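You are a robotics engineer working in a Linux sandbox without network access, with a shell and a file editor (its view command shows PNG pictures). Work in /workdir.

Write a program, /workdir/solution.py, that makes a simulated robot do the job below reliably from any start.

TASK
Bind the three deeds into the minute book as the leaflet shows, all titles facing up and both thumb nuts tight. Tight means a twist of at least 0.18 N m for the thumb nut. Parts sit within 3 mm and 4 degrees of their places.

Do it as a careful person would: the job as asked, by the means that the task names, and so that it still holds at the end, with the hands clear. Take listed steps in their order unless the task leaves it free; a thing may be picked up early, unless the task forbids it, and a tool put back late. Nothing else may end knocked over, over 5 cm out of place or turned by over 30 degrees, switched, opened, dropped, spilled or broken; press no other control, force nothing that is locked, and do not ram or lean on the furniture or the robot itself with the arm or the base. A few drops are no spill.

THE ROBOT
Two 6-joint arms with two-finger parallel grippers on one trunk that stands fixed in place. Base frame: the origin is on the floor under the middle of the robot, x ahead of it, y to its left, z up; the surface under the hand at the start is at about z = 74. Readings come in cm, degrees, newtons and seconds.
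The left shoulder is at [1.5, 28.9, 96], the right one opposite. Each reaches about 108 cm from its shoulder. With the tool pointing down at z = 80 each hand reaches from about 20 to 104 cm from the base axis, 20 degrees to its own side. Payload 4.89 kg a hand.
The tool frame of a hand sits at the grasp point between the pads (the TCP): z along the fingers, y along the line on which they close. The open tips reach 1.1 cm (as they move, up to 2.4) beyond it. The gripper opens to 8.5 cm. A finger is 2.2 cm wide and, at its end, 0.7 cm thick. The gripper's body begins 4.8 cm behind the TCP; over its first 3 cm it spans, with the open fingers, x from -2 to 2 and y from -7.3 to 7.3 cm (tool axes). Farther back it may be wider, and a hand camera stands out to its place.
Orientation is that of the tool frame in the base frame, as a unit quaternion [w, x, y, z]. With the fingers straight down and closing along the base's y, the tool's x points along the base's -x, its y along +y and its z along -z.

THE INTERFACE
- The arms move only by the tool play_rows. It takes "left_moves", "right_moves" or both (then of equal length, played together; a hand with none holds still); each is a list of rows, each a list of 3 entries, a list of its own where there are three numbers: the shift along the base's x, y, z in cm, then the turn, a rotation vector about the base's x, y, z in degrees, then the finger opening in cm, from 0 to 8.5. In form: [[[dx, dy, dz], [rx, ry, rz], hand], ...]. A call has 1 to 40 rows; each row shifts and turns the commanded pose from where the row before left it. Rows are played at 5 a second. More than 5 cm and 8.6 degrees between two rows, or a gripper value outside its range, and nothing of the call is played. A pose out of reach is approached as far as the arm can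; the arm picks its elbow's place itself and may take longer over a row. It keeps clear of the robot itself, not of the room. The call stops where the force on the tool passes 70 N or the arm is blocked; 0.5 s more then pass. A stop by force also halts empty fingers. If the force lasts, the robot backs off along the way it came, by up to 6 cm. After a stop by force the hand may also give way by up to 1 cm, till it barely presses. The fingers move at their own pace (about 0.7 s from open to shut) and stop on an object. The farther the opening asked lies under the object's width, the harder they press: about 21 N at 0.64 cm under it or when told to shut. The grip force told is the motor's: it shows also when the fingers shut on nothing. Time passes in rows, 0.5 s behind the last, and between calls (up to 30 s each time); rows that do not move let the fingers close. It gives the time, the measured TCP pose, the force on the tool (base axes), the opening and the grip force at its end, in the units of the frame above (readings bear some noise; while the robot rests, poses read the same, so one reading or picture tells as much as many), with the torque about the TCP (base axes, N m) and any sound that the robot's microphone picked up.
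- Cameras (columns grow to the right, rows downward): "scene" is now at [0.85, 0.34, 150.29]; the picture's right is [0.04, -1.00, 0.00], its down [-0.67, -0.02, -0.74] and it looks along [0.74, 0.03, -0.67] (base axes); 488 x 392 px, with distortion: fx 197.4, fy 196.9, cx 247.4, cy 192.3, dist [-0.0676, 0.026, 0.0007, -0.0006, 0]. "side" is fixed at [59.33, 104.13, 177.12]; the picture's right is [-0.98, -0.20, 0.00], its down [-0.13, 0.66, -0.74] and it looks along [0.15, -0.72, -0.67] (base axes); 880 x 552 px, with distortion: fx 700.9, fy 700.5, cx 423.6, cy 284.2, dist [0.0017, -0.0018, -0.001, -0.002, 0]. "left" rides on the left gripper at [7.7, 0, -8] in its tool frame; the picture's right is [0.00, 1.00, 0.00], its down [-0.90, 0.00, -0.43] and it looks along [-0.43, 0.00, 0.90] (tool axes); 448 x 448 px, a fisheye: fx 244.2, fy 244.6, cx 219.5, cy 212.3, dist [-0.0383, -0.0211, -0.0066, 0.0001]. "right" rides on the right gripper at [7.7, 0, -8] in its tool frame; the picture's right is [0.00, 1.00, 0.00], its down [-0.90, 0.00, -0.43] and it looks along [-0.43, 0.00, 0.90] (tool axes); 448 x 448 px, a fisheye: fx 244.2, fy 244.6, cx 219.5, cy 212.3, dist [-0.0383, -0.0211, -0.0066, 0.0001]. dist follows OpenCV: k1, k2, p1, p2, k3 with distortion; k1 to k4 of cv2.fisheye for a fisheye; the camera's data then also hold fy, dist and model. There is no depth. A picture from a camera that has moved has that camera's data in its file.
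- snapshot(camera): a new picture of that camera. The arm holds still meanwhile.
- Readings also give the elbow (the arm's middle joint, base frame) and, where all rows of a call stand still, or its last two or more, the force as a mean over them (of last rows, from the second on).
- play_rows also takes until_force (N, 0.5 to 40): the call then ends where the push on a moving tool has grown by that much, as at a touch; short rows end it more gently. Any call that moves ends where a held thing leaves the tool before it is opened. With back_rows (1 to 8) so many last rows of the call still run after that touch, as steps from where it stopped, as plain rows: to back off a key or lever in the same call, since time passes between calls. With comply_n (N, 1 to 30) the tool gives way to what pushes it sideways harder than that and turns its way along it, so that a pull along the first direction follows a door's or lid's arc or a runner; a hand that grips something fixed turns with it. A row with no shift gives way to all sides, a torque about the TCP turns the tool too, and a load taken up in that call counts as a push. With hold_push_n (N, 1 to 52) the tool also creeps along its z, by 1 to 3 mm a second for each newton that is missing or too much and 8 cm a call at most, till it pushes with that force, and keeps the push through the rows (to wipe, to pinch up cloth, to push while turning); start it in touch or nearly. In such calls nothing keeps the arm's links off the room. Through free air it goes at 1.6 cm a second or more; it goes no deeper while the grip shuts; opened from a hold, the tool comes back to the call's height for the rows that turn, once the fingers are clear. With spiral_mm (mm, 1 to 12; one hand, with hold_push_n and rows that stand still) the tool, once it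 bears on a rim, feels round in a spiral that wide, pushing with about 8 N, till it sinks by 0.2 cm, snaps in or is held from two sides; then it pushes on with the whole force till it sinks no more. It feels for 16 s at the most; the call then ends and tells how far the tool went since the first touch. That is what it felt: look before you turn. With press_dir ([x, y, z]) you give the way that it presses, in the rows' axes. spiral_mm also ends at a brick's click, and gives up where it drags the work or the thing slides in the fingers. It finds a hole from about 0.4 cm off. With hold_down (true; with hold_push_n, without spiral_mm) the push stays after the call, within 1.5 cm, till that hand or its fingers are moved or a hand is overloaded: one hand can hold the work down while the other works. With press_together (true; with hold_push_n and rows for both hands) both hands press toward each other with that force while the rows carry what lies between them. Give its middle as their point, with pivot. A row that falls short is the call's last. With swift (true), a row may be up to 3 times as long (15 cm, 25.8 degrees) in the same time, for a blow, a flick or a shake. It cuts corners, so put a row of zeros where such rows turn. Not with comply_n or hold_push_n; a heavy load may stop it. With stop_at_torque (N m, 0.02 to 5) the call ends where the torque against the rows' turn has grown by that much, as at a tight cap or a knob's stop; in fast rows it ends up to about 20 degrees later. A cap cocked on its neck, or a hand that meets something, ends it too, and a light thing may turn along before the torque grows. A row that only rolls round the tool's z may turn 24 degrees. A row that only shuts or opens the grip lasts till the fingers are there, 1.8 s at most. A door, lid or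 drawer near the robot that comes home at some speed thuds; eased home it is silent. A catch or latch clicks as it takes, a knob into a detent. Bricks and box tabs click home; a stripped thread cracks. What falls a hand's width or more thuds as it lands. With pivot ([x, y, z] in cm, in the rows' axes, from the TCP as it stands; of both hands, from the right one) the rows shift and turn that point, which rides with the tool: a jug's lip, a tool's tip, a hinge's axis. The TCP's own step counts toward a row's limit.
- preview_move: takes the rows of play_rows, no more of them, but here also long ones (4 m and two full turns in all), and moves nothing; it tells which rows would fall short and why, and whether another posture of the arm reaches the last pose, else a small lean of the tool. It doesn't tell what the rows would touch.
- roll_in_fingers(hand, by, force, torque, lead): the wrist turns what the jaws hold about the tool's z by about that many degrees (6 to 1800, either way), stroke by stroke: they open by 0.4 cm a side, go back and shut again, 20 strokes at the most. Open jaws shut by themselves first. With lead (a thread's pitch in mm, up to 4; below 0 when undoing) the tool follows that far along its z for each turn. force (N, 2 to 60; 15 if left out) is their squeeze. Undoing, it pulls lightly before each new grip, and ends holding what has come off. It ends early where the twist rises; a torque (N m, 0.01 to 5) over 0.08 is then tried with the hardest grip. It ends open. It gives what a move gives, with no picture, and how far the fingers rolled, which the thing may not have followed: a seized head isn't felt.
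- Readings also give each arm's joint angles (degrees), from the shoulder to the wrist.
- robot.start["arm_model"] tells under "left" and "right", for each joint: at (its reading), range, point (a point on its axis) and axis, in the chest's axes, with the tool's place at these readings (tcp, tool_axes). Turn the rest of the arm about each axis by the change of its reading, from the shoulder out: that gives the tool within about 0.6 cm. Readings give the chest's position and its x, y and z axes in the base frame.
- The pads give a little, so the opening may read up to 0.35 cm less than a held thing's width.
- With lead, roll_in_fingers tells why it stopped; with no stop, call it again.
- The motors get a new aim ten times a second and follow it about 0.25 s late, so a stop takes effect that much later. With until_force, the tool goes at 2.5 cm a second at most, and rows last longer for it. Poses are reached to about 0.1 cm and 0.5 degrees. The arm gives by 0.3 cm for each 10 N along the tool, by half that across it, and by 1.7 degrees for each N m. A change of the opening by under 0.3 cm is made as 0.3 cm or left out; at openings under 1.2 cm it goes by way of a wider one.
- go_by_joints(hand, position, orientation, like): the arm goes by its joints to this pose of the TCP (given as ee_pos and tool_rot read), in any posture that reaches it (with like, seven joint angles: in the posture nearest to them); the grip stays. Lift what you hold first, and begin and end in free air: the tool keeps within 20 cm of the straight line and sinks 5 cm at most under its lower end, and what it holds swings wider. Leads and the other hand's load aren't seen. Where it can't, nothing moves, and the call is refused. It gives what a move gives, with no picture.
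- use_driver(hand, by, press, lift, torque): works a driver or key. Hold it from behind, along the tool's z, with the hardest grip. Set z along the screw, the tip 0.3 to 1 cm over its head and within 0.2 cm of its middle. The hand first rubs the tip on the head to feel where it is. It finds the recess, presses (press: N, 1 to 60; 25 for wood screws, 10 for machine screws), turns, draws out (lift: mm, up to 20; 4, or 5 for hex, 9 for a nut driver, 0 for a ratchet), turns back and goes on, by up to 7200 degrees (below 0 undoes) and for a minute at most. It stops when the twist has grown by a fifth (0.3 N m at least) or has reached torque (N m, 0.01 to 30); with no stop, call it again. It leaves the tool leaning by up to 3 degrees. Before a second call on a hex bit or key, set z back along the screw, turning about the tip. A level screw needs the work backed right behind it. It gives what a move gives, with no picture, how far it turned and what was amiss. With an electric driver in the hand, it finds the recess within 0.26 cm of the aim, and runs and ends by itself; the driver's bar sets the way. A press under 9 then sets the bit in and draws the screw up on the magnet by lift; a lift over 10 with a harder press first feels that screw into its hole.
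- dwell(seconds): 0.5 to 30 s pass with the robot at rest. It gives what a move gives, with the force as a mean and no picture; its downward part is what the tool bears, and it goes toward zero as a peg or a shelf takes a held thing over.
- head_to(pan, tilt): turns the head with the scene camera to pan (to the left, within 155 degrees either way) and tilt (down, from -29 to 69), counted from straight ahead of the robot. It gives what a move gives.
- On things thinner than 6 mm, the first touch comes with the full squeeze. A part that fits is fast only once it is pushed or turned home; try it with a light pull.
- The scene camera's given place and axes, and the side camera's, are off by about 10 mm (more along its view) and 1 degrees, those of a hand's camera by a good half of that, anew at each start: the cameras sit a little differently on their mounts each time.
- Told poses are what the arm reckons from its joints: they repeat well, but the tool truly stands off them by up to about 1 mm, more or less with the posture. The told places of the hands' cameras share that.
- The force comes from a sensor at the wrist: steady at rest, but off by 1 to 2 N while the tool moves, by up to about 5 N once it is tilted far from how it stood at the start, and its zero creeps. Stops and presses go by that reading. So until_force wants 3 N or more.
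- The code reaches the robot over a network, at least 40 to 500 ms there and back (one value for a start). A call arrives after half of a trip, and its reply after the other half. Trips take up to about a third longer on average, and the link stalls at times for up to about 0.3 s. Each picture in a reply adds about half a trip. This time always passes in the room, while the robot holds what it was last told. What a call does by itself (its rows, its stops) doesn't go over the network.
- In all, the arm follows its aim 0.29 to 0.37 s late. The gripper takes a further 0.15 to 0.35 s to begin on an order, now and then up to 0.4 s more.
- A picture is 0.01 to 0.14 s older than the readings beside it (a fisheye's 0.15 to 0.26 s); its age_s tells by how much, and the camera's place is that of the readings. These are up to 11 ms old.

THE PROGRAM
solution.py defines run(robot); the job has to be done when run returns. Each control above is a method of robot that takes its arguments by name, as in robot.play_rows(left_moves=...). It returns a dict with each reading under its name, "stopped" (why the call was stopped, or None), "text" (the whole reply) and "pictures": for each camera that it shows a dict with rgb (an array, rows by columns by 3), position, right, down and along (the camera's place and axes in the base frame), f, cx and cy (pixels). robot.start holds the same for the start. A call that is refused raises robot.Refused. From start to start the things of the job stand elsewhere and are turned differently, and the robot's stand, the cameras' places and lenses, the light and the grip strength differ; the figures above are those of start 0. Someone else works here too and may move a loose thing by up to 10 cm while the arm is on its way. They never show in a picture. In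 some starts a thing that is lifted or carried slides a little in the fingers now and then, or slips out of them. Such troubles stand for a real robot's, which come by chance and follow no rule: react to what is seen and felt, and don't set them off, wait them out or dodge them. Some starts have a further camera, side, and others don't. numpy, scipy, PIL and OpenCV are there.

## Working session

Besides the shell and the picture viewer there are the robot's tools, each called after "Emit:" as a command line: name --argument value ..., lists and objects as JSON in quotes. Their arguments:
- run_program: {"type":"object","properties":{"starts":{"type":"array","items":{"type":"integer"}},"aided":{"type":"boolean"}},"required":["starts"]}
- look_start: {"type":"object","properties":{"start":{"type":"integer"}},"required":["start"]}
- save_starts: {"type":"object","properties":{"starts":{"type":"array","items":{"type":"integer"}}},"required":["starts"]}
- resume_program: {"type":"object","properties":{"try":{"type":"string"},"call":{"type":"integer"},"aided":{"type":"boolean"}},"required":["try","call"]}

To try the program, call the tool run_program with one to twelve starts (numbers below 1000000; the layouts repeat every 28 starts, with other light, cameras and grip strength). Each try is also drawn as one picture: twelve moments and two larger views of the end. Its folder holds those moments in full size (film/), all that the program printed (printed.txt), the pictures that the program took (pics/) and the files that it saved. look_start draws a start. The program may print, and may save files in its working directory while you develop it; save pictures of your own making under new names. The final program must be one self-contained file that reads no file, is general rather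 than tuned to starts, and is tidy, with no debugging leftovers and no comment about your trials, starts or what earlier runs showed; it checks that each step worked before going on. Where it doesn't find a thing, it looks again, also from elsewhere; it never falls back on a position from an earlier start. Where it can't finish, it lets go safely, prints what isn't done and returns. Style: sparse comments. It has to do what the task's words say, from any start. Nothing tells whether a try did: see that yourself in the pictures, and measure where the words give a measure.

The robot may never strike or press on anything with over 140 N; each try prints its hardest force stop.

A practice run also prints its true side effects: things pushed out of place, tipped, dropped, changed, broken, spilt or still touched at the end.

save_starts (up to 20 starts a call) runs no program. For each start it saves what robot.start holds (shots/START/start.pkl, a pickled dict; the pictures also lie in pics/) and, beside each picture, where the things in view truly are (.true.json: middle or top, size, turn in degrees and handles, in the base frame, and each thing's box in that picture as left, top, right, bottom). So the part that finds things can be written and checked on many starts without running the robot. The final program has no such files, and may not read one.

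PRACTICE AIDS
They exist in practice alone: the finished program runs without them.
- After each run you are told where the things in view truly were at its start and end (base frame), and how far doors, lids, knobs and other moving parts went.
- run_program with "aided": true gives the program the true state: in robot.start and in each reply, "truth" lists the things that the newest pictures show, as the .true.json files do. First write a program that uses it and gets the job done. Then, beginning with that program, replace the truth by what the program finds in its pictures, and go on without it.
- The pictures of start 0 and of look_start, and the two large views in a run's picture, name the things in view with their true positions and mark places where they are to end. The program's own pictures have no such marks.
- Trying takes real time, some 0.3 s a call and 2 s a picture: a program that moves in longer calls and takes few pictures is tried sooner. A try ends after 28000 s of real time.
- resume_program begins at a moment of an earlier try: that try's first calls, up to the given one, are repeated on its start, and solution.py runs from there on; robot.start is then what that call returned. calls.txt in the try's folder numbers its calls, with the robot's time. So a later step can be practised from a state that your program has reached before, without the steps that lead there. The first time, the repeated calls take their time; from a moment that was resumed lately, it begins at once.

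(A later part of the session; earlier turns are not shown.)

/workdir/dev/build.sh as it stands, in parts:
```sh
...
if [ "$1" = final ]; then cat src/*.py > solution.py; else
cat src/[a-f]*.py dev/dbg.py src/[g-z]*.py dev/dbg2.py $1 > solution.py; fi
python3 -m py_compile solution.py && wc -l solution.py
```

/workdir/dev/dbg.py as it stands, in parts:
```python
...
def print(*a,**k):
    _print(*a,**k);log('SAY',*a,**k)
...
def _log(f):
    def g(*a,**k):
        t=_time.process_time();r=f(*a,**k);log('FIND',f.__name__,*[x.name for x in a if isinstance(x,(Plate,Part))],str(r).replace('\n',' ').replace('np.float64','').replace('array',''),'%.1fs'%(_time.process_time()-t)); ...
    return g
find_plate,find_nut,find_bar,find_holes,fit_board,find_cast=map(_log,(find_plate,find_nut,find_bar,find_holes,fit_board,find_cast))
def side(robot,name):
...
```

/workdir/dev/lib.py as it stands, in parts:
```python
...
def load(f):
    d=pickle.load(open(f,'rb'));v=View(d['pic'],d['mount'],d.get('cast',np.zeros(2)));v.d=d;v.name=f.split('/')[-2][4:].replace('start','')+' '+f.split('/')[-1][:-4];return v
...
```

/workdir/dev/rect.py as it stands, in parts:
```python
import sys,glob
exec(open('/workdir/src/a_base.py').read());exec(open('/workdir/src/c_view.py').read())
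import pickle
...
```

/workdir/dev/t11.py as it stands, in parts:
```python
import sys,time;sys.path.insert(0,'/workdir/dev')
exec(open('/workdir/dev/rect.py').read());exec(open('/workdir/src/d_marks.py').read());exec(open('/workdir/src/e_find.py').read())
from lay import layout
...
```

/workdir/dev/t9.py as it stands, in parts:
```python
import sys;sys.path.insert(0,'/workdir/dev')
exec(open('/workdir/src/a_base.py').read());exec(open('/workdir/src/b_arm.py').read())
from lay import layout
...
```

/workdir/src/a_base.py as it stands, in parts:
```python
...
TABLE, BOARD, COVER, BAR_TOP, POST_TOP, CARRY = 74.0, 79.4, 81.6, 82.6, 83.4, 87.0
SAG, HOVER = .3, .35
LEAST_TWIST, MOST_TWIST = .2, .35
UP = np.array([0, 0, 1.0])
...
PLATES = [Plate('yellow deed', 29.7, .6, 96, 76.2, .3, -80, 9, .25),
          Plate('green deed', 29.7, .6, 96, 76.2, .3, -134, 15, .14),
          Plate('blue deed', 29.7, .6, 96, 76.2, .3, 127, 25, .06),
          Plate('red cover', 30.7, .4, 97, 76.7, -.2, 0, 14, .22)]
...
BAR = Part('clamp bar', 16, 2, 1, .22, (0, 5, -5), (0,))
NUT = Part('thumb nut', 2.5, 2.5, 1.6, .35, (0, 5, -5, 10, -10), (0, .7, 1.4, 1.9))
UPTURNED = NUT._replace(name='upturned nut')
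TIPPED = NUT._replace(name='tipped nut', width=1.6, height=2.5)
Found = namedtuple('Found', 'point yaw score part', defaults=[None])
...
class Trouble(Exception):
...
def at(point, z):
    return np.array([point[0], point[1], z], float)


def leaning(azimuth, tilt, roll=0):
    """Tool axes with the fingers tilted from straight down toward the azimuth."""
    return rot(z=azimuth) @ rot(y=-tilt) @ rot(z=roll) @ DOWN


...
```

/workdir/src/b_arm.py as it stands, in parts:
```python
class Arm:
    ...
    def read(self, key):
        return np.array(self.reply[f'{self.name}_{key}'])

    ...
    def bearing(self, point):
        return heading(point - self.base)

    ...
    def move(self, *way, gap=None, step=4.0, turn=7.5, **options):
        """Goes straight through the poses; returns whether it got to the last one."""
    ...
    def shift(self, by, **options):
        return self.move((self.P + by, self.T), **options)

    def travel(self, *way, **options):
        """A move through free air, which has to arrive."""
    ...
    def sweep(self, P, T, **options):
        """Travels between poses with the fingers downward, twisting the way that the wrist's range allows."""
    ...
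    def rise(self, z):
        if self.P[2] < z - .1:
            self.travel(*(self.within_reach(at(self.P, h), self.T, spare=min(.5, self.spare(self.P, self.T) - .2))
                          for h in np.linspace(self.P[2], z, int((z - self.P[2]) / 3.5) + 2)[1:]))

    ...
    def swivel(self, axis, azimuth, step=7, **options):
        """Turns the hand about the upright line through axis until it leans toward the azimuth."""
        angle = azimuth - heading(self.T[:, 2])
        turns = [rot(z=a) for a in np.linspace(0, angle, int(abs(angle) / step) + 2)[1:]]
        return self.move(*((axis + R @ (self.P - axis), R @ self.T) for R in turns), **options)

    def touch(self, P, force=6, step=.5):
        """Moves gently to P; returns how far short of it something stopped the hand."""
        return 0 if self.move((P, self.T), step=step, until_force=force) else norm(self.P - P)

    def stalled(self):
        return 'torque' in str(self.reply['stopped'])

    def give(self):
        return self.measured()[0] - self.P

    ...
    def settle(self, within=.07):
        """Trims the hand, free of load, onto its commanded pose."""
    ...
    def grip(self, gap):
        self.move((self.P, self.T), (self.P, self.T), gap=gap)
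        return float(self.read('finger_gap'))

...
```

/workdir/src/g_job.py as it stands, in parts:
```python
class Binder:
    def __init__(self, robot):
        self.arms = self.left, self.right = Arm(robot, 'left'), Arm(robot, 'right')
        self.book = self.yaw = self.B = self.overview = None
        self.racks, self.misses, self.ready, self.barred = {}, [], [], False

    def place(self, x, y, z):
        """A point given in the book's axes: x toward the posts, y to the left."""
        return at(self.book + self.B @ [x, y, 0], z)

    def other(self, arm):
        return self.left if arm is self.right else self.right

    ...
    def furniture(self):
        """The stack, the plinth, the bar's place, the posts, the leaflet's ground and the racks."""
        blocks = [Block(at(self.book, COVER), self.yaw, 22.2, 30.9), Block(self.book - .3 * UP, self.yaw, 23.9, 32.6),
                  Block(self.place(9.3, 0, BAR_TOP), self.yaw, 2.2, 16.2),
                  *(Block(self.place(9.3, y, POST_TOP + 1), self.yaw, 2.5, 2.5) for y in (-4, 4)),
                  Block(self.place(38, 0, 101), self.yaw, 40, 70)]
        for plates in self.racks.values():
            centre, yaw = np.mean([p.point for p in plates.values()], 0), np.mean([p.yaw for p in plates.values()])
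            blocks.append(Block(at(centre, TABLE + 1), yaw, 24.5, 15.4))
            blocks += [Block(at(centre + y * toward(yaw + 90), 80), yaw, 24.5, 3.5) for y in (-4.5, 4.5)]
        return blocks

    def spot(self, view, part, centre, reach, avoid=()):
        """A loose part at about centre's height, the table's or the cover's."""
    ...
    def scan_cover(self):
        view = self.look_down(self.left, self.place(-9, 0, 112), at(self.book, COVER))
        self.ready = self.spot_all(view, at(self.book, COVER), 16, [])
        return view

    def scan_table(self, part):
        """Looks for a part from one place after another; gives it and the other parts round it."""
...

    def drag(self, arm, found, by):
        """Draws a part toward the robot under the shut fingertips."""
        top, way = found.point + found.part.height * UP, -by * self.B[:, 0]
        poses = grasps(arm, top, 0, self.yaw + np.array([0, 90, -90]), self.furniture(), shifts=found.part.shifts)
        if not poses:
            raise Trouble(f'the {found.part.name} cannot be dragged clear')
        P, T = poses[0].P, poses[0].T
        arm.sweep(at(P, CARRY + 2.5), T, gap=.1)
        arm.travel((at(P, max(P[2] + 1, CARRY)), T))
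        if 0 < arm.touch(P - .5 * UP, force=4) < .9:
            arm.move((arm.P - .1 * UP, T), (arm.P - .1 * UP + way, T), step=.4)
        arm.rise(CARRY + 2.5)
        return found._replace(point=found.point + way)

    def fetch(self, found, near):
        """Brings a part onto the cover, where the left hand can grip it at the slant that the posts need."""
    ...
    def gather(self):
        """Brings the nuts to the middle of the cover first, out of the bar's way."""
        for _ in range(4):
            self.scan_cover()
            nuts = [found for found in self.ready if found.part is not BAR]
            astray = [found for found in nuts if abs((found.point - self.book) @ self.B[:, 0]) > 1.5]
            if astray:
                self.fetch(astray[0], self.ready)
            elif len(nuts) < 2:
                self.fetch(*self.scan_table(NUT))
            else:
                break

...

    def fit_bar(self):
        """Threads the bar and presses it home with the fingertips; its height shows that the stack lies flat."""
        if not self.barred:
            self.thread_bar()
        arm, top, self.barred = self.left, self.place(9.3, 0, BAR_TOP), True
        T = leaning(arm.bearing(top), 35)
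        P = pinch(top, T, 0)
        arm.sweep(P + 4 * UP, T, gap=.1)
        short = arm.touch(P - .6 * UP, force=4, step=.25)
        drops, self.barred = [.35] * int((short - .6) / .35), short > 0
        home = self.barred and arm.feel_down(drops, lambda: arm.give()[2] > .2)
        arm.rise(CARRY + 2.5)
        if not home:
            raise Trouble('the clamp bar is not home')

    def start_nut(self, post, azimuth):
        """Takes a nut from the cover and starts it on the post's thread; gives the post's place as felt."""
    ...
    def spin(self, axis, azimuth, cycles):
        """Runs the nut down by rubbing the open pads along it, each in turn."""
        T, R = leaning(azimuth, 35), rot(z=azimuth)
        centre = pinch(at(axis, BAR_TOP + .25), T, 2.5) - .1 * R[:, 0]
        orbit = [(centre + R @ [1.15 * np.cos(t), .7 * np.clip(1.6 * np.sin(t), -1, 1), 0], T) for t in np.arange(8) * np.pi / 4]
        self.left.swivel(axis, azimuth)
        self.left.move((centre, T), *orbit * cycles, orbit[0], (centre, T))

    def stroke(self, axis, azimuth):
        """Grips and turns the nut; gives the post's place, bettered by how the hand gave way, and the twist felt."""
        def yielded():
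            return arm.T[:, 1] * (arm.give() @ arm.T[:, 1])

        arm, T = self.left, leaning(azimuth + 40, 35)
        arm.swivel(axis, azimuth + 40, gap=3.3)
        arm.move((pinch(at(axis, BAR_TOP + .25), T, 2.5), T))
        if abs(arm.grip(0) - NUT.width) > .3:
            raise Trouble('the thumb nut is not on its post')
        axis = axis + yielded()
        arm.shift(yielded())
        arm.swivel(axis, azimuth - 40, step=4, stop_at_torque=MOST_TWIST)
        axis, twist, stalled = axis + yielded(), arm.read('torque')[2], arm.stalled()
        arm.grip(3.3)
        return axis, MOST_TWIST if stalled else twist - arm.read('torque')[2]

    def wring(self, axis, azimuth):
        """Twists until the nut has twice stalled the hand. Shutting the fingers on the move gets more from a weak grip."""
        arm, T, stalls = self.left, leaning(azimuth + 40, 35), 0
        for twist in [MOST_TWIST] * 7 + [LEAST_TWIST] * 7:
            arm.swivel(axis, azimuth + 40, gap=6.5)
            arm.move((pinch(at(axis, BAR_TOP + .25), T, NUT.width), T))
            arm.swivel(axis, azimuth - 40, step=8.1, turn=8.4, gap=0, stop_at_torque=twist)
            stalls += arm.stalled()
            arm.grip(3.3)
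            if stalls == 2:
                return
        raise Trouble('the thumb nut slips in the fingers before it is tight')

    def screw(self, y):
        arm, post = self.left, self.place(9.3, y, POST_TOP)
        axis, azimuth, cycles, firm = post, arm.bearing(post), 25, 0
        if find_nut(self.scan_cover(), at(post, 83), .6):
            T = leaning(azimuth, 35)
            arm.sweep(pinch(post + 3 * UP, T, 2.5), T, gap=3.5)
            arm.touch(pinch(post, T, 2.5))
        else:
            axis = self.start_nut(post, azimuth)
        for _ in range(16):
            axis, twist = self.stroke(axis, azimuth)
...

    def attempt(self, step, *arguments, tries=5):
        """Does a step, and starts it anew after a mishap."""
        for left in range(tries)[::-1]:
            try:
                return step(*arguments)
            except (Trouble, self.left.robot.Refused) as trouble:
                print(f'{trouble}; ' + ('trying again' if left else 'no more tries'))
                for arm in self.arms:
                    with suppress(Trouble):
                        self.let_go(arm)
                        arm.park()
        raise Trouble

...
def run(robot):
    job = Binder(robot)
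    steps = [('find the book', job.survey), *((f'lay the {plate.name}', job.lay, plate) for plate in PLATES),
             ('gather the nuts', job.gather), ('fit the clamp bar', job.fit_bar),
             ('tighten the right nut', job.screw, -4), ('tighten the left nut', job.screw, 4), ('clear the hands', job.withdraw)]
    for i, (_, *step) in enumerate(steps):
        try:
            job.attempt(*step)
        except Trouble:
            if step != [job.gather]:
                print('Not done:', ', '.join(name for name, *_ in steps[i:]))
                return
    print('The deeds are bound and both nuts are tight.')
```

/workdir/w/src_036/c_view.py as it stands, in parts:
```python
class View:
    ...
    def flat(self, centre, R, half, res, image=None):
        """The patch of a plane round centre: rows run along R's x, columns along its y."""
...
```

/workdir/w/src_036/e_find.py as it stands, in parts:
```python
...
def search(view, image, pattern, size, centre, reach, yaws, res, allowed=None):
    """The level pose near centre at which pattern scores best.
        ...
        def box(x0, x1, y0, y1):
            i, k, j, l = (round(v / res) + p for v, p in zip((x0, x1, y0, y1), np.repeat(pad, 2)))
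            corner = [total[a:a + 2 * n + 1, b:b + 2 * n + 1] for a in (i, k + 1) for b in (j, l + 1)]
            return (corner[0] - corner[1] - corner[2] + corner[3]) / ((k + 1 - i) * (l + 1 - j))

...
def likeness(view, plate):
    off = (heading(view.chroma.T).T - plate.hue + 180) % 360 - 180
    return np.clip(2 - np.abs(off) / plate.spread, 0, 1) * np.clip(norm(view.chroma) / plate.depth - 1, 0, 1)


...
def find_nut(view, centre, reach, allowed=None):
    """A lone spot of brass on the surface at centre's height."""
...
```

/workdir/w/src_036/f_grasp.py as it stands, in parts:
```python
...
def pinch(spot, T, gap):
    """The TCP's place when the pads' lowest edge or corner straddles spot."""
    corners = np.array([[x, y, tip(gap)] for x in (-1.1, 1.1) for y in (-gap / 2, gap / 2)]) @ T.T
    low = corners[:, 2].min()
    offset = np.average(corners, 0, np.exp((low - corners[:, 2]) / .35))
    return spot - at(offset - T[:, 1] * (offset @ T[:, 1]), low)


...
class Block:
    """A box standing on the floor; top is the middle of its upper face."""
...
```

```bash
cd /workdir && cp -r src w/src_039 && python3 - <<'E'
import re
def sub(f,a,b,n=1):
    s=open(f).read();assert s.count(a)>=1,(f,a);open(f,'w').write(s.replace(a,b) if n==0 else s.replace(a,b,n))
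sub('src/a_base.py',"LEAST_TWIST, MOST_TWIST = .2, .35","LEAST_TWIST, MOST_TWIST = .21, .32")
sub('src/a_base.py',"UPTURNED = NUT","EDGEWISE = BAR._replace(name='upright bar', width=1, height=2)\nUPTURNED = NUT")
s=open('src/e_find.py').read().rstrip('\n')
s+='''


def find_strip(view, centre, yaw):
    """The clamp bar against the red cover, for when its holes don't show."""
    def pattern(box):
        ends = (box(-9, -8.3, -.3, .3) + box(8.3, 9, -.3, .3)) / 2
        inside = np.max([box(x, x + 3.7, -.3, .3) for x in (-7.4, -3.7, 0, 3.7)], 0)
        return np.minimum(box(-7.5, 7.5, .6, 1.1), ends) - inside

    found = search(view, likeness(view, PLATES[-1]), pattern, (9, 1.1), centre + 2 * UP, 11, yaw + np.arange(40, 141, 2), .1)
    return Found(at(found.point, centre[2]), found.yaw, found.score, EDGEWISE) if found.score > .4 else None


'''
open('src/e_find.py','w').write(s)
g='src/g_job.py'
sub(g,"self.racks, self.misses, self.ready, self.barred = {}, [], [], False","self.racks, self.axes, self.misses, self.ready, self.barred = {}, {}, [], [], False")
sub(g,"Block(self.place(9.3, 0, BAR_TOP), self.yaw, 2.2, 16.2)","Block(self.place(9.3, 0, COVER + self.barred), self.yaw, 2.2, 16.2)")
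sub(g,"Block(self.place(9.3, y, POST_TOP + 1), self.yaw","Block(self.place(9.3, y, POST_TOP + self.barred), self.yaw")
sub(g,"def drag(self, arm, found, by):","def drag(self, arm, found, by, slack=.45):")
sub(g,"arm.travel((at(P, max(P[2] + 1, CARRY)), T))\n        if 0 < arm.touch(P - .5 * UP, force=4) < .9:","arm.travel((at(P, max(P[2] + slack + .6, CARRY)), T))\n        if 0 < arm.touch(P - slack * UP, force=4) < 2 * slack:")
sub(g,"""            self.scan_cover()
            lying = [found for found in self.ready if (found.part is BAR) == (part is BAR)]
            if not lying:
                self.fetch(*self.scan_table(part))
                continue
""","""            view = self.scan_cover()
            lying = [found for found in self.ready if (found.part is BAR) == (part is BAR)]
            if not lying:
                upright = part is BAR and find_strip(view, at(self.book, COVER), self.yaw)
                if upright:
                    self.drag(self.left, upright, 3, slack=1.3)
                else:
                    self.fetch(*self.scan_table(part))
                continue
""")
sub(g,'''    def fit_bar(self):
        """Threads the bar and presses it home with the fingertips; its height shows that the stack lies flat."""
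        if not self.barred:
''','''    def bears_bar(self, view):
        """Whether the clamp bar hides just that strip of the cover that it does when it is on the posts."""
        red = view.flat(self.place(9.3, 0, BAR_TOP), self.B, (2, 9.5), .1, likeness(view, PLATES[-1]))
        return bool(red[14:27, 22:-22].mean() < .06 and min(red[:6].mean(), red[14:27, :10].mean(), red[14:27, -10:].mean()) > .6)

    def fit_bar(self):
        """Threads the bar and presses it home with the fingertips; its height shows that the stack lies flat."""
        self.barred = self.bears_bar(self.scan_cover())
        if not self.barred:
''')
s=open(g).read()
a=s.index("    def stroke(self");b=s.index("    def attempt(self")
s=s[:a]+'''    def stroke(self, axis, azimuth):
        """Grips and turns the nut; gives the post's place, bettered by how the hand gave way, and the most twist felt."""
        def yielded():
            return arm.T[:, 1] * (arm.give() @ arm.T[:, 1])

        def twist_at(angle, gap):
            arm.swivel(axis, angle, gap=gap)
            return (arm.read('torque') + np.cross((arm.P - axis) / 100, arm.read('contact_force')))[2]

        arm, angles, felt, most = self.left, azimuth + np.arange(40, -41, -5), [0, 0], 0
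        idle = np.polyfit(angles[::-2], [twist_at(angle, 4) for angle in angles[::-2]], 2)
        arm.settle(.15)
        arm.move((pinch(at(axis, BAR_TOP + .25), arm.T, NUT.width), arm.T))
        if abs(arm.grip(0) - NUT.width) > .3:
            raise Trouble('the thumb nut is not on its post')
        axis = axis + yielded()
        arm.shift(yielded())
        for angle in angles[1:]:
            felt.append(twist_at(angle, 0) - np.polyval(idle, angle))
            most = max(most, np.mean(felt[-3:]))
            if most > MOST_TWIST:
                break
        axis = axis + yielded()
        arm.grip(3.3)
        return axis, most

    def wring(self, axis, azimuth):
        """Twists with the fingers shutting on the move, which gets more from a weak grip."""
        arm, T = self.left, leaning(azimuth + 40, 35)
        for _ in range(3):
            arm.swivel(axis, azimuth + 40, gap=6.5)
            arm.move((pinch(at(axis, BAR_TOP + .25), T, NUT.width), T))
            arm.swivel(axis, azimuth - 40, step=8.1, turn=8.4, gap=0, stop_at_torque=MOST_TWIST)
            arm.grip(3.3)

    def screw(self, y):
        """Brings a nut onto the post, unless one is there, and turns it until it withstands the twist asked."""
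        arm, post = self.left, self.place(9.3, y, POST_TOP)
        azimuth = arm.bearing(post)
        if y in self.axes or find_nut(self.scan_cover(), at(post, 83), .6):
            axis, T = self.axes.pop(y, post), leaning(azimuth - 30, 35)
            arm.sweep(pinch(axis + 3 * UP, T, NUT.width), T, gap=4)
            arm.touch(pinch(axis, T, NUT.width))
        else:
            axis = self.start_nut(post, azimuth)
        for cycles in [25] + [4] * 10:
            axis, twist = self.stroke(axis, azimuth)
            if twist < .12:
                self.spin(axis, azimuth, cycles)
            elif twist < MOST_TWIST:
                self.wring(axis, azimuth)
            if twist > LEAST_TWIST:
                self.axes[y] = axis
                return arm.rise(CARRY + 2.5)
        raise Trouble('the thumb nut did not come tight')

    def even_out(self):
        """Tightens the nuts by turns, since each eases the other."""
        for y in (-4, 4, -4, 4):
            self.screw(y)

'''+s[b:]
s=s.replace("""             ('tighten the right nut', job.screw, -4), ('tighten the left nut', job.screw, 4), ('clear the hands', job.withdraw)]""",
"""             ('screw on the right nut', job.screw, -4), ('screw on the left nut', job.screw, 4),
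             ('tighten both nuts evenly', job.even_out), ('clear the hands', job.withdraw)]""")
s=s.replace('''    def stalled(self):''','XX')
open(g,'w').write(s)
sub('src/b_arm.py','''    def stalled(self):
        return 'torque' in str(self.reply['stopped'])

''','')
sub('dev/dbg.py',"find_plate,find_nut,find_bar,find_holes,fit_board,find_cast=map(_log,(find_plate,find_nut,find_bar,find_holes,fit_board,find_cast))","find_strip,find_plate,find_nut,find_bar,find_holes,fit_board,find_cast=map(_log,(find_strip,find_plate,find_nut,find_bar,find_holes,fit_board,find_cast))")
E
cat > dev/t32.py <<'E'
exec(open('dev/lib.py').read())
S=pickle.load(open('w/scans.pkl','rb'))
job=Binder.__new__(Binder)
k=int(sys.argv[1])
for f,st in S[k::2]:
    v=load(f);job.__dict__.update(st);job.racks={};job.barred=False
    red=v.flat(job.place(9.3,0,BAR_TOP),job.B,(2,9.5),.1,likeness(v,PLATES[-1]))
    t=time.time();s=find_strip(v,at(job.book,COVER),job.yaw);t=time.time()-t
    b=job.spot(v,BAR,at(job.book,COVER),16)
    print(v.name,job.bears_bar(v),'%.2f %.2f %.2f %.2f'%(red[14:27,22:-22].mean(),red[:6].mean(),red[14:27,:10].mean(),red[14:27,-10:].mean()),
      'strip',s and (((s.point-job.book)@job.B)[:2],round(s.yaw-job.yaw),round(s.score,2)),'bar',b and (((b.point-job.book)@job.B)[:2],round(b.yaw-job.yaw),round(b.score,2)),'%.1fs'%t,flush=True)
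E
(python3 dev/t32.py 0 > w/t32a.txt & python3 dev/t32.py 1 > w/t32b.txt; wait); sort w/t32a.txt w/t32b.txt | sed 's/np.float64//g;s/array//g' > w/t32.txt; grep -E "039_(317|305|224)" w/t32.txt
```

```text
(no output)
```

```bash
cd /workdir && wc -l w/t32.txt; grep -E "^(317|305) " w/t32.txt; echo; echo "strip w/o bar and not at posts:"; grep "bar None" w/t32.txt | grep -v "strip None" | grep -v -E "strip \(\(\[ ?8\.[3-9]" ; echo "bar w/o strip"; grep "strip None" w/t32.txt | grep -v "bar None"; echo; grep -c True w/t32.txt;  grep False w/t32.txt | grep -E "strip \(\(\[ ?8\.[3-9]" | head -60
```

```text
419 w/t32.txt
305 v004 False 0.00 0.00 0.00 0.00 strip None bar None 0.6s
305 v030 False 0.93 1.00 1.00 1.00 strip None bar None 0.5s
305 v033 False 0.93 1.00 1.00 1.00 strip None bar None 0.5s
305 v037 False 0.93 1.00 1.00 1.00 strip None bar None 0.6s
305 v038 False 0.92 1.00 1.00 1.00 strip None bar None 0.6s
305 v041 False 0.93 1.00 1.00 1.00 strip (([-8.3, -0.5]), 90, (0.95)) bar (([-7.65, -0.24]), 90, (1.18)) 0.6s
305 v047 True 0.00 1.00 1.00 1.00 strip (([7.9, 0.3]), 90, (0.98)) bar (([9.25, 0.24]), 89, (0.14)) 0.6s
305 v048 True 0.00 1.00 1.00 1.00 strip (([ 7.9, -0.2]), 90, (0.98)) bar (([9.3 , 0.29]), 90, (0.16)) 0.6s
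305 v050 True 0.00 0.85 1.00 1.00 strip (([7.9, 0.2]), 90, (0.8)) bar (([9.35, 0.19]), 90, (0.2)) 0.6s
305 v051 True 0.00 0.85 1.00 1.00 strip (([ 7.9, -0. ]), 90, (0.8)) bar (([9.3 , 0.24]), 91, (0.19)) 0.6s
305 v054 True 0.00 1.00 1.00 1.00 strip (([ 7.9, -0.2]), 90, (0.98)) bar (([9.2 , 0.23]), 92, (0.13)) 0.6s
305 v056 True 0.00 0.94 1.00 1.00 strip (([ 7.7, -0.1]), 90, (0.95)) bar (([8.89, 0.48]), 87, (0.16)) 0.6s
305 v057 True 0.00 0.96 1.00 1.00 strip (([ 7.8, -0.1]), 90, (0.93)) bar None 0.6s
305 v059 True 0.00 0.95 1.00 1.00 strip (([ 7.8, -0.2]), 90, (0.92)) bar (([8.35, 0.14]), 90, (0.2)) 0.6s
305 v060 True 0.00 0.93 1.00 1.00 strip (([ 7.7, -0.2]), 90, (0.95)) bar (([8.3 , 0.19]), 90, (0.18)) 0.6s
317 v030 False 0.93 1.00 1.00 1.00 strip None bar None 0.6s
317 v034 False 0.93 1.00 1.00 1.00 strip None bar None 0.6s
317 v038 False 0.93 1.00 1.00 1.00 strip None bar None 0.6s
317 v039 False 0.93 1.00 1.00 1.00 strip None bar None 0.5s
317 v043 False 0.93 1.00 1.00 1.00 strip (([-8.4, -0.3]), 90, (0.98)) bar (([-7.76, -0.15]), 90, (1.62)) 0.6s
317 v045 False 0.13 0.98 1.00 0.93 strip (([8.3, 0.4]), 90, (0.91)) bar None 0.6s
317 v053 False 0.20 0.97 1.00 0.98 strip (([ 8.2, -0.1]), 90, (0.92)) bar None 0.6s
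317 v061 False 0.21 0.98 1.00 0.98 strip (([8.2, 0.3]), 90, (0.91)) bar None 0.6s
317 v068 False 0.26 0.96 1.00 0.99 strip (([ 8.1, -0.2]), 90, (0.9)) bar None 0.6s
317 v076 False 0.17 0.97 1.00 0.99 strip (([ 8.2 , -0.09]), 88, (0.85)) bar None 0.6s
317 v077 False 0.24 0.96 1.00 0.97 strip (([ 8.1, -0.1]), 90, (0.9)) bar None 0.6s

strip w/o bar and not at posts:
113 v042 True 0.00 0.99 1.00 1.00 strip (([ 7.8, -0.1]), 90, (0.96)) bar None 0.6s
113 v043 True 0.00 0.99 1.00 1.00 strip (([ 7.8, -0. ]), 90, (0.94)) bar None 0.5s
116 v043 True 0.00 1.00 1.00 1.00 strip (([8. , 0.2]), 90, (0.97)) bar None 0.6s
116 v044 True 0.00 1.00 1.00 1.00 strip (([8. , 0.2]), 90, (0.96)) bar None 0.6s
116 v050 True 0.00 1.00 1.00 1.00 strip (([ 7.9, -0.2]), 90, (0.95)) bar None 0.6s
117 v041 True 0.00 1.00 1.00 1.00 strip (([7.9, 0.1]), 90, (0.97)) bar None 0.6s
117 v042 True 0.00 1.00 1.00 1.00 strip (([ 8.1, -0.4]), 90, (0.96)) bar None 0.6s
117 v044 True 0.00 1.00 1.00 1.00 strip (([ 8. , -0.4]), 90, (0.92)) bar None 0.6s
117 v045 True 0.00 1.00 1.00 1.00 strip (([8.1, 0.2]), 90, (0.94)) bar None 0.6s
118 v044 True 0.00 0.99 1.00 1.00 strip (([7.8, 0.2]), 90, (0.96)) bar None 0.5s
118 v045 True 0.00 0.99 1.00 1.00 strip (([ 7.8, -0.3]), 90, (0.97)) bar None 0.6s
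120 v044 True 0.00 1.00 1.00 1.00 strip (([8. , 0.3]), 90, (0.97)) bar None 0.5s
120 v048 True 0.00 1.00 1.00 1.00 strip (([ 8. , -0.2]), 90, (0.94)) bar None 0.6s
121 v043 True 0.00 0.96 1.00 1.00 strip (([ 7.8, -0.1]), 90, (0.93)) bar None 0.5s
123 v046 True 0.00 1.00 1.00 1.00 strip (([ 7.9, -0.3]), 90, (0.98)) bar None 0.6s
123 v047 True 0.00 1.00 1.00 1.00 strip (([7.9, 0.1]), 90, (0.97)) bar None 0.5s
123 v049 True 0.00 0.89 1.00 1.00 strip (([ 7.7, -0.2]), 90, (0.92)) bar None 0.6s
123 v050 True 0.00 0.90 1.00 1.00 strip (([ 7.7, -0. ]), 90, (0.92)) bar None 0.6s
124 v042 True 0.00 0.97 1.00 1.00 strip (([7.7, 0.2]), 90, (0.99)) bar None 0.5s
124 v044 False 0.00 0.53 0.85 0.93 strip (([7.4, 0. ]), 90, (0.95)) bar None 0.6s
125 v000 True 0.00 1.00 1.00 1.00 strip (([ 8.1, -0.2]), 90, (0.98)) bar None 0.6s
125 v000 True 0.00 1.00 1.00 1.00 strip (([ 8.1, -0.3]), 90, (0.98)) bar None 0.6s
125 v001 True 0.00 1.00 1.00 1.00 strip (([8.1, 0.3]), 90, (0.98)) bar None 0.5s
125 v001 True 0.00 1.00 1.00 1.00 strip (([8.1, 0.3]), 90, (0.98)) bar None 0.6s
125 v003 True 0.00 0.98 1.00 1.00 strip (([ 7.8, -0.2]), 90, (0.94)) bar None 0.5s
125 v003 True 0.00 1.00 1.00 1.00 strip (([ 8. , -0.4]), 90, (0.95)) bar None 0.6s
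125 v004 True 0.00 1.00 1.00 1.00 strip (([ 8. , -0.2]), 90, (0.96)) bar None 0.6s
125 v004 True 0.00 1.00 1.00 1.00 strip (([ 8. , -0.3]), 90, (0.96)) bar None 0.5s
125 v008 True 0.00 1.00 1.00 1.00 strip (([ 8. , -0.3]), 90, (0.95)) bar None 0.5s
125 v008 True 0.00 1.00 1.00 1.00 strip (([ 8. , -0.4]), 90, (0.94)) bar None 0.5s
125 v009 True 0.00 1.00 1.00 1.00 strip (([ 8. , -0.4]), 90, (0.97)) bar None 0.5s
125 v010 True 0.00 1.00 1.00 1.00 strip (([ 8. , -0.4]), 90, (0.95)) bar None 0.6s
125 v013 True 0.00 1.00 1.00 1.00 strip (([ 8. , -0.2]), 90, (0.94)) bar None 0.6s
125 v014 True 0.00 1.00 1.00 1.00 strip (([ 8. , -0.3]), 90, (0.94)) bar None 0.6s
125 v045 True 0.00 1.00 1.00 1.00 strip (([7.9, 0.2]), 90, (0.97)) bar None 0.6s
125 v046 True 0.00 1.00 1.00 1.00 strip (([ 8.1, -0.3]), 90, (0.98)) bar None 0.6s
125 v048 True 0.00 1.00 1.00 1.00 strip (([ 8.1, -0.3]), 90, (0.97)) bar None 0.6s
125 v049 True 0.00 1.00 1.00 1.00 strip (([ 8.1, -0.3]), 90, (0.97)) bar None 0.6s
125 v051 True 0.00 0.99 1.00 1.00 strip (([ 7.8, -0.2]), 90, (0.94)) bar None 0.6s
125 v052 True 0.00 1.00 1.00 1.00 strip (([ 8.12, -0.42]), 92, (0.92)) bar None 0.6s
125 v054 True 0.00 1.00 1.00 1.00 strip (([ 8.12, -0.42]), 92, (0.92)) bar None 0.6s
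125 v055 True 0.00 1.00 1.00 1.00 strip (([ 8.12, -0.42]), 92, (0.93)) bar None 0.6s
125 v061 True 0.00 1.00 1.00 1.00 strip (([ 8.12, -0.42]), 92, (0.95)) bar None 0.6s
125 v062 True 0.00 1.00 1.00 1.00 strip (([ 8.12, -0.42]), 92, (0.95)) bar None 0.6s
125 v068 True 0.00 1.00 0.99 1.00 strip (([ 8.2, -0.3]), 90, (0.93)) bar None 0.6s
125 v069 True 0.00 1.00 1.00 1.00 strip (([ 8.1, -0.3]), 90, (0.94)) bar None 0.6s
130 v052 True 0.00 1.00 1.00 1.00 strip (([ 8. , -0.1]), 90, (0.96)) bar None 0.6s
130 v053 True 0.00 1.00 1.00 1.00 strip (([ 8.1, -0.2]), 90, (0.96)) bar None 0.6s
130 v059 True 0.00 1.00 1.00 1.00 strip (([ 8.1, -0.5]), 90, (0.97)) bar None 0.6s
130 v060 True 0.00 1.00 1.00 1.00 strip (([8.1, 0.1]), 90, (0.97)) bar None 0.6s
130 v066 True 0.00 1.00 1.00 1.00 strip (([8.1, 0.1]), 90, (0.96)) bar None 0.6s
130 v067 True 0.00 1.00 1.00 1.00 strip (([8.2, 0.2]), 90, (0.95)) bar None 0.6s
139 v040 False 0.00 0.45 0.87 0.74 strip (([7.3, 0.5]), 90, (0.98)) bar None 0.6s
139 v041 True 0.00 0.95 1.00 1.00 strip (([ 7.7, -0. ]), 90, (0.98)) bar None 0.6s
208 v046 True 0.00 1.00 1.00 1.00 strip (([ 7.9, -0.2]), 90, (0.97)) bar None 0.6s
208 v046 True 0.00 1.00 1.00 1.00 strip (([ 8.1, -0.5]), 90, (0.98)) bar None 0.6s
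208 v048 True 0.00 0.96 1.00 1.00 strip (([ 7.8, -0.3]), 90, (0.94)) bar None 0.6s
208 v049 True 0.00 1.00 1.00 1.00 strip (([ 7.9, -0.2]), 90, (0.95)) bar None 0.5s
210 v041 True 0.00 0.92 1.00 1.00 strip (([7.7, 0.1]), 90, (0.98)) bar None 0.6s
210 v044 True 0.00 0.97 1.00 1.00 strip (([7.8, 0. ]), 90, (0.95)) bar None 0.6s
210 v045 True 0.00 0.98 1.00 1.00 strip (([ 7.8, -0.1]), 90, (0.94)) bar None 0.5s
212 v055 True 0.00 0.99 1.00 1.00 strip (([7.9, 0.2]), 90, (0.96)) bar None 0.5s
212 v056 True 0.00 1.00 1.00 1.00 strip (([ 7.9, -0. ]), 90, (0.95)) bar None 0.6s
213 v051 True 0.00 0.98 1.00 1.00 strip (([ 7.8, -0.2]), 90, (0.98)) bar None 0.5s
216 v055 True 0.00 1.00 1.00 1.00 strip (([ 7.9, -0.2]), 90, (0.94)) bar None 0.6s
216 v060 True 0.00 1.00 1.00 1.00 strip (([7.9, 0.2]), 90, (0.93)) bar None 0.6s
216 v061 True 0.00 1.00 1.00 1.00 strip (([7.9, 0.1]), 90, (0.93)) bar None 0.6s
217 v046 True 0.00 0.67 0.96 1.00 strip (([ 7.5, -0.1]), 90, (0.98)) bar None 0.6s
217 v049 True 0.00 0.85 0.97 1.00 strip (([ 7.7, -0. ]), 90, (0.96)) bar None 0.6s
219 v042 True 0.00 1.00 1.00 1.00 strip (([ 8. , -0.2]), 90, (0.98)) bar None 0.6s
219 v043 True 0.00 1.00 1.00 1.00 strip (([8. , 0.2]), 90, (0.99)) bar None 0.6s
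219 v046 True 0.00 1.00 1.00 1.00 strip (([8.1, 0.4]), 90, (0.93)) bar None 0.6s
219 v047 True 0.00 1.00 1.00 1.00 strip (([8. , 0.1]), 90, (0.95)) bar None 0.6s
219 v048 True 0.00 1.00 1.00 1.00 strip (([8. , 0.2]), 90, (0.95)) bar None 0.6s
219 v049 True 0.00 1.00 1.00 1.00 strip (([ 8. , -0.2]), 90, (0.94)) bar None 0.6s
219 v051 True 0.00 1.00 1.00 1.00 strip (([ 8. , -0.2]), 90, (0.95)) bar None 0.5s
220 v044 True 0.00 0.92 1.00 1.00 strip (([ 7.7, -0.4]), 90, (0.98)) bar None 0.5s
220 v045 True 0.00 0.97 1.00 1.00 strip (([ 7.7, -0.1]), 90, (0.98)) bar None 0.6s
220 v047 True 0.00 0.92 1.00 1.00 strip (([ 7.72, -0.53]), 92, (0.95)) bar None 0.5s
220 v048 True 0.00 0.95 1.00 1.00 strip (([ 7.81, -0.03]), 92, (0.95)) bar None 0.6s
221 v046 True 0.00 0.99 1.00 1.00 strip (([7.9, 0.1]), 90, (0.95)) bar None 0.5s
221 v047 True 0.00 0.96 1.00 1.00 strip (([7.8, 0.1]), 90, (0.92)) bar None 0.5s
221 v047 True 0.00 0.99 1.00 1.00 strip (([7.9, 0.1]), 90, (0.94)) bar None 0.6s
221 v048 True 0.00 0.92 1.00 1.00 strip (([7.8 , 0.17]), 92, (0.9)) bar None 0.6s
221 v049 True 0.00 0.97 1.00 1.00 strip (([ 7.8, -0. ]), 90, (0.95)) bar None 0.5s
222 v028 False 0.93 1.00 1.00 1.00 strip (([ 10.46, -10.24]), 92, (0.5)) bar None 0.5s
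222 v031 False 0.93 1.00 1.00 1.00 strip (([ 10.56, -10.24]), 92, (0.5)) bar None 0.6s
222 v034 False 0.93 1.00 1.00 1.00 strip (([ 10.56, -10.24]), 92, (0.48)) bar None 0.5s
222 v035 False 0.93 1.00 1.00 1.00 strip (([ 10.46, -10.24]), 92, (0.5)) bar None 0.6s
222 v043 True 0.00 1.00 1.00 1.00 strip (([ 7.9, -0.3]), 90, (0.98)) bar None 0.6s
222 v044 True 0.00 1.00 1.00 1.00 strip (([7.9, 0.1]), 90, (0.98)) bar None 0.6s
222 v046 True 0.00 0.99 1.00 1.00 strip (([ 7.8, -0.4]), 90, (0.95)) bar None 0.6s
222 v047 True 0.00 0.99 1.00 1.00 strip (([ 7.8, -0.1]), 90, (0.94)) bar None 0.6s
224 v045 True 0.00 1.00 1.00 1.00 strip (([ 7.9, -0.4]), 90, (0.97)) bar None 0.6s
224 v046 True 0.00 0.99 1.00 1.00 strip (([ 7.8, -0.1]), 90, (0.96)) bar None 0.6s
224 v046 True 0.00 1.00 1.00 1.00 strip (([ 7.9, -0.4]), 90, (0.97)) bar None 0.6s
224 v048 True 0.00 1.00 1.00 1.00 strip (([ 7.9, -0.3]), 90, (0.94)) bar None 0.6s
224 v050 True 0.00 1.00 1.00 1.00 strip (([7.9, 0.2]), 90, (0.97)) bar None 0.6s
224 v052 True 0.00 0.93 1.00 1.00 strip (([ 7.7, -0.2]), 90, (0.96)) bar None 0.6s
224 v053 True 0.00 0.98 1.00 1.00 strip (([ 7.8, -0.3]), 90, (0.94)) bar None 0.6s
226 v042 True 0.00 1.00 1.00 1.00 strip (([ 8. , -0.2]), 90, (0.98)) bar None 0.6s
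301 v046 True 0.00 1.00 1.00 1.00 strip (([7.9, 0.1]), 90, (0.97)) bar None 0.6s
301 v047 True 0.00 1.00 1.00 1.00 strip (([ 7.9, -0.4]), 90, (0.98)) bar None 0.6s
303 v051 True 0.00 0.94 1.00 1.00 strip (([ 7.7, -0. ]), 90, (0.93)) bar None 0.6s
303 v052 True 0.00 1.00 1.00 1.00 strip (([ 7.8, -0.1]), 90, (0.97)) bar None 0.6s
303 v055 True 0.00 1.00 1.00 1.00 strip (([7.9, 0.2]), 90, (0.94)) bar None 0.6s
305 v057 True 0.00 0.96 1.00 1.00 strip (([ 7.8, -0.1]), 90, (0.93)) bar None 0.6s
306 v029 False 0.93 1.00 1.00 1.00 strip (([ 10.47, -10.54]), 92, (0.51)) bar None 0.6s
306 v032 False 0.93 1.00 1.00 1.00 strip (([ 10.46, -10.04]), 92, (0.49)) bar None 0.6s
306 v035 False 0.93 1.00 1.00 1.00 strip (([ 10.36, -10.04]), 92, (0.48)) bar None 0.6s
306 v036 False 0.93 1.00 1.00 1.00 strip (([ 10.36, -10.14]), 92, (0.48)) bar None 0.6s
306 v050 True 0.00 0.98 1.00 1.00 strip (([ 7.8, -0.2]), 90, (0.95)) bar None 0.6s
309 v042 True 0.00 0.99 1.00 1.00 strip (([7.8, 0.2]), 90, (0.98)) bar None 0.5s
309 v043 True 0.00 0.99 1.00 1.00 strip (([7.8, 0.2]), 90, (0.98)) bar None 0.5s
309 v045 True 0.00 1.00 1.00 1.00 strip (([8. , 0.1]), 90, (0.96)) bar None 0.6s
309 v046 True 0.00 1.00 1.00 1.00 strip (([8. , 0.1]), 90, (0.96)) bar None 0.6s
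309 v048 True 0.00 1.00 1.00 1.00 strip (([8. , 0.2]), 90, (0.92)) bar None 0.6s
312 v043 True 0.00 1.00 1.00 1.00 strip (([7.9, 0.2]), 90, (0.98)) bar None 0.6s
312 v044 True 0.00 1.00 1.00 1.00 strip (([ 7.9, -0.2]), 90, (0.98)) bar None 0.6s
312 v046 True 0.00 1.00 1.00 1.00 strip (([ 7.9, -0.1]), 90, (0.92)) bar None 0.6s
312 v047 True 0.00 1.00 1.00 1.00 strip (([ 7.92, -0.42]), 92, (0.92)) bar None 0.6s
312 v049 True 0.00 1.00 1.00 1.00 strip (([ 8.02, -0.42]), 92, (0.93)) bar None 0.6s
312 v050 True 0.00 0.99 1.00 1.00 strip (([ 7.9, -0.2]), 90, (0.94)) bar None 0.6s
312 v053 True 0.00 1.00 1.00 1.00 strip (([ 8. , -0.2]), 90, (0.92)) bar None 0.6s
314 v050 True 0.00 0.99 1.00 1.00 strip (([ 7.9, -0.2]), 90, (0.95)) bar None 0.6s
314 v051 True 0.00 1.00 1.00 1.00 strip (([ 7.9, -0.4]), 90, (0.96)) bar None 0.6s
314 v053 True 0.00 1.00 1.00 1.00 strip (([ 7.9, -0.2]), 90, (0.93)) bar None 0.6s
317 v053 False 0.20 0.97 1.00 0.98 strip (([ 8.2, -0.1]), 90, (0.92)) bar None 0.6s
317 v061 False 0.21 0.98 1.00 0.98 strip (([8.2, 0.3]), 90, (0.91)) bar None 0.6s
317 v068 False 0.26 0.96 1.00 0.99 strip (([ 8.1, -0.2]), 90, (0.9)) bar None 0.6s
317 v076 False 0.17 0.97 1.00 0.99 strip (([ 8.2 , -0.09]), 88, (0.85)) bar None 0.6s
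317 v077 False 0.24 0.96 1.00 0.97 strip (([ 8.1, -0.1]), 90, (0.9)) bar None 0.6s
bar w/o strip
224 v004 False 0.00 0.00 0.00 0.00 strip None bar (([  7.13, -11.38]), 49, (0.17)) 0.5s
224 v004 False 0.00 0.00 0.00 0.00 strip None bar (([  7.23, -11.37]), 50, (0.18)) 0.6s

215
317 v045 False 0.13 0.98 1.00 0.93 strip (([8.3, 0.4]), 90, (0.91)) bar None 0.6s
```

```bash
cd /workdir && python3 - <<'E'
def sub(f,a,b):
    s=open(f).read();assert s.count(a)==1,(f,a);open(f,'w').write(s.replace(a,b))
g='src/g_job.py'
s=open(g).read();a=s.index("    def bears_bar");b=s.index("    def fit_bar")
s=s[:a]+'''    def bears_bar(self, view):
        """Whether the clamp bar hides the cover all along the line of the posts."""
        return bool(view.flat(self.place(9.4, 0, BAR_TOP), self.B, (.7, 7.3), .1, likeness(view, PLATES[-1])).mean() < .06)

'''+s[b:]
open(g,'w').write(s)
sub('src/e_find.py',"EDGEWISE) if found.score > .4","EDGEWISE) if found.score > .7")
E
cat > dev/t33.py <<'E'
exec(open('dev/lib.py').read())
S=pickle.load(open('w/scans.pkl','rb'))
job=Binder.__new__(Binder);o=[]
for f,st in S:
    v=load(f);job.__dict__.update(st)
    o.append((round(float(v.flat(job.place(9.4, 0, BAR_TOP), job.B, (.7, 7.3), .1, likeness(v, PLATES[-1])).mean()),3),v.name))
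print([x for x in sorted(o) if .005<x[0]<.9])
E
python3 dev/t33.py; grep -n -E "52[0-9]\.[0-9]" runs/039_start317/calls.txt | cut -c1-120 | head; cat dev/fake.py
```

```text
[(0.006, '213 v048'), (0.008, '306 v054'), (0.039, '306 v049'), (0.04, '306 v046'), (0.241, '317 v045'), (0.271, '317 v076'), (0.299, '317 v061'), (0.305, '317 v053'), (0.325, '317 v077'), (0.345, '317 v068')]
233:233 522.2 s play_rows
234:234 525.3 s play_rows
235:235 525.5 s snapshot
236:236 528.6 s play_rows
237:237 528.8 s snapshot
import sys,glob,pickle,time;sys.path.insert(0,'/workdir/dev')
from lay import layout
exec(''.join(open(f).read() for f in sorted(glob.glob('/workdir/src/*.py'))))
np.set_printoptions(precision=1,suppress=True,linewidth=200)
class Fake:
    class Refused(Exception): pass
    def __init__(s,L):
        s.start=pickle.load(open(f'/workdir/shots/{L}/start.pkl','rb'));s.th=th=layout(L);s.t=0;s.calls=0;s.pics=0
        s.a={n:Arm(s,n) for n in('left','right')};s.held={n:None for n in s.a};s.flip={n:1 for n in s.a};s.gap={n:8.5 for n in s.a}
        c,y=th['back'];s.book,s.yaw=at(c,BOARD),(y+180)%180-90
        s.obj={'bar':[at(th['clamp'][0],TABLE),th['clamp'][1],2]}
        for i,n in enumerate(th['nuts']): s.obj['nut%d'%i]=[at(n,TABLE),0,2.5]
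        for p in PLATES:
            c,y=th[p.name.split()[0]];s.obj[p.name]=[at(c,p.top),(y+90)%180-90,p.thick-.1]
        s.warn=set();s.step='';s.kind={}
    def snapshot(s,camera):
        s.pics+=1;s.cam=camera;return {'pictures':{camera:None}}
    def play_rows(s,left_moves=None,right_moves=None,**o):
        s.calls+=1;text='';stopped=None
        for n,rows in(('left',left_moves),('right',right_moves)):
            if rows is None: continue
            a=s.a[n];assert 1<=len(rows)<=40
            for by,ab,g in rows:
                assert norm(by)<=5 and norm(ab)<=8.6 and 0<=g<=8.5,(by,ab,g)
                if g==0 and s.gap[n]>0:
                    k=min(s.obj,key=lambda k:norm(s.obj[k][0]-a.P-1.5*a.T[:,2]))
                    if norm(s.obj[k][0]-a.P-1.5*a.T[:,2])<3.5: 
                        kind=s.kind.get(k,NUT);mid=kind.height/2*UP*(k[:3]=='nut')
                        hole=-UP if kind is NUT else UP if kind is UPTURNED else toward(s.obj[k][1]+90)
                        if k[:3]=='nut': s.obj[k][2]=1.6 if abs(hole@a.T[:,1])>.7 else 2.5
                        s.held[n]=(k,(s.obj[k][0]+mid-a.P)@a.T,a.T.T@rot(z=s.obj[k][1]),hole@a.T)
                if g>0 and s.held[n]:
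                    k,p,R,hole=s.held[n];s.obj[k][:2]=a.P+a.T@p,heading((a.T@R)[:,0]);s.held[n]=None
                    if k[:3]=='nut':
                        hole=a.T@hole;s.kind[k]=NUT if hole[2]<-.7 else UPTURNED if hole[2]>.7 else TIPPED
                        if .25<abs(hole[2])<.95: s.warn.add((s.step,'nut askew'))
                        s.obj[k][1]=heading(hole)-90 if s.kind[k] is TIPPED else 0;s.obj[k][0][2]-=s.kind[k].height/2
                        if V: print(' put',s.kind[k].name,(s.obj[k][0]-s.book)@rot(z=s.yaw),round(s.obj[k][1]-s.yaw))
                    if k[:3] in('nut','bar') and s.obj[k][0][2]<81.8: s.obj[k][0][2]=COVER
                s.gap[n]=g
                a.P=a.P+by;a.T=rot(*ab)@a.T;s.t+=max(.2,norm(by)/2.5 if 'until_force' in o else 0)
                q,sp,h=a.solve(a.P,a.T,s.flip[n])
                if abs(q[5])<6 : s.near=True
                if abs(a.T[2,2])<.5 and abs(a.P[0]-50)<.1 and abs(abs(a.P[1])-28.6)<30:
                    s.flip[n]=1 if a.T[2,2]<0 else -1
                if sp<0: s.warn.add((s.step,n,'reach'))
                if abs(q[6])>175 and abs(q[5])>25: s.warn.add((s.step,n,'q7'))
                if not -95<q[1]<112 or q[3]>164: s.warn.add((s.step,n,'q2/4'))
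                pts=a.P+gripper_shape(max(g,1))@a.T.T
                bl={'plinth':Block(s.book-.3*UP,s.yaw,23.7,32.4),'table':Block(at(s.book,TABLE),0,200,200),'leaf':Block(at(s.book+rot(z=s.yaw)@[38,0,0],100),s.yaw,40,70)}
                for p in PLATES:
                    c=s.obj[p.name]
                    if c[0][2]>94 and not(s.held[n] and s.held[n][0]==p.name): bl[p.name]=Block(c[0],c[1],p.length,.6)
                for k,b in bl.items():
                    if b.clearance(pts)<0.1:
                        import traceback;s.warn.add((s.step,n,'hit',k,'/'.join(f.name for f in traceback.extract_stack()[4:-2])))
                        if V: print('HIT',k,b.clearance(pts),(a.P-s.book)@rot(z=s.yaw),a.T[:,2],a.T[:,0])
                o2=s.a['left' if n=='right' else 'right']
                if norm(o2.P-12*o2.T[:,2]-a.P+12*a.T[:,2])<20: s.warn.add((s.step,n,'close'))
            s.t+=.8
            if 'stop_at_torque' in o: stopped='torque'
            if 'until_force' in o and s.step=='fit_bar' and g==.1: stopped='touch';a.P=a.P+.55*UP
        r={'stopped':stopped,'text':text,'time':s.t}
        for n,a in s.a.items():
            P=a.P.copy()
            if s.held[n] and s.held[n][0][:3]=='nut' and s.step=='screw' and left_moves and len(left_moves)<3 and .3<left_moves[-1][0][2]<.39: P[2]-=.3
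            r.update({n+'_ee_pos':P,n+'_tool_rot':np.roll(Rotation.from_matrix(a.T).as_quat(),1),n+'_torque':np.zeros(3),n+'_grip_force':21,n+'_contact_force':np.zeros(3),
              n+'_finger_gap':s.obj[s.held[n][0]][2] if s.held[n] else s.gap[n],n+'_joint angles':a.solve(a.P,a.T,s.flip[n])[0]})
        return r
class View:
    def __init__(s,*a): a=F.a[F.cam];s.eye=a.P+a.T@EYE
def find_board(view,c,r,y): return Found(F.book,F.yaw,1)
def fit_board(v,pose,fixed=False): return Found(F.book,F.yaw,1),np.zeros(6)
def find_cast(*a): return np.zeros(2)
def find_plate(view,plate,centre,reach,side):
    c,y,_=F.obj[plate.name];return Found(c,y,1.*(norm((c-centre)[:2])<reach*1.3))
def finder(key):
    def f(view,centre,reach,allowed=None):
        for k,(c,y,_) in F.obj.items():
            if k[:3]==key and -.1<c[2]-centre[2]<1.05 and np.abs(c-centre)[:2].max()<reach and (not allowed or allowed((c+1.1*UP)[None,None])[0,0]): return Found(at(c,centre[2]),y%180 if key=='bar' else y%360,1,BAR if key=='bar' else F.kind.get(k,NUT))
    return f
find_nut,find_bar=finder('nut'),finder('bar')
def find_holes(view,centre,R,reach): return np.array([centre+R@[0,-4,0],centre+R@[0,4,0]])
Binder.shows=lambda *a:True
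_tk=Binder.seize
def _take(s,arm,part,P,T):
    if V: print('  take',part.name,arm.name,'tilt %.0f roll %.0f room %.1f'%(np.degrees(np.arccos(min(1,-T[2,2]))),np.degrees(np.arcsin(T[2,1])),min(b.clearance(P+gripper_shape(part.width+1)@T.T) for b in s.furniture())),end=';')
    return _tk(s,arm,part,P,T)
Binder.seize=_take
_dr=Binder.drag
def _drag(s,arm,found,by):
    r=_dr(s,arm,found,by);print(' DRAG',found.part.name,arm.name,by,end=';')
    for o in F.obj.values():
        if norm(o[0]-found.point)<.1: o[0]=r.point
    return r
Binder.drag=_drag
_at=Binder.attempt
def _att(s,step,*a,**k):
    F.step=step.__name__+(' '+a[0].name if a and hasattr(a[0],'name') else '');t=time.process_time();t0=F.t;r=_at(s,step,*a,**k)
    if V: print('   ',F.step,'%.0fs cpu %.1f'%(F.t-t0,time.process_time()-t))
    return r
Binder.attempt=_att
V=len(sys.argv)==2
import os
for L in map(int,sys.argv[1:]) if sys.argv[1:] else range(28):
    F=Fake(L%28);g=np.random.default_rng(L)
    if L>=28:
        F.kind={'nut0':TIPPED,'nut1':UPTURNED};F.obj['nut0'][1]=g.uniform(0,360)
    if L>=56:
        F.obj['nut0'][0]=at(F.book+rot(z=F.yaw)@[g.uniform(-10,6.5),g.uniform(-14,14),0],COVER)
    print('== layout',L,len(F.th['nuts']),'nuts');run(F);print('t %.0f calls %d pics %d'%(F.t,F.calls,F.pics),sorted(F.warn),flush=True)
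```

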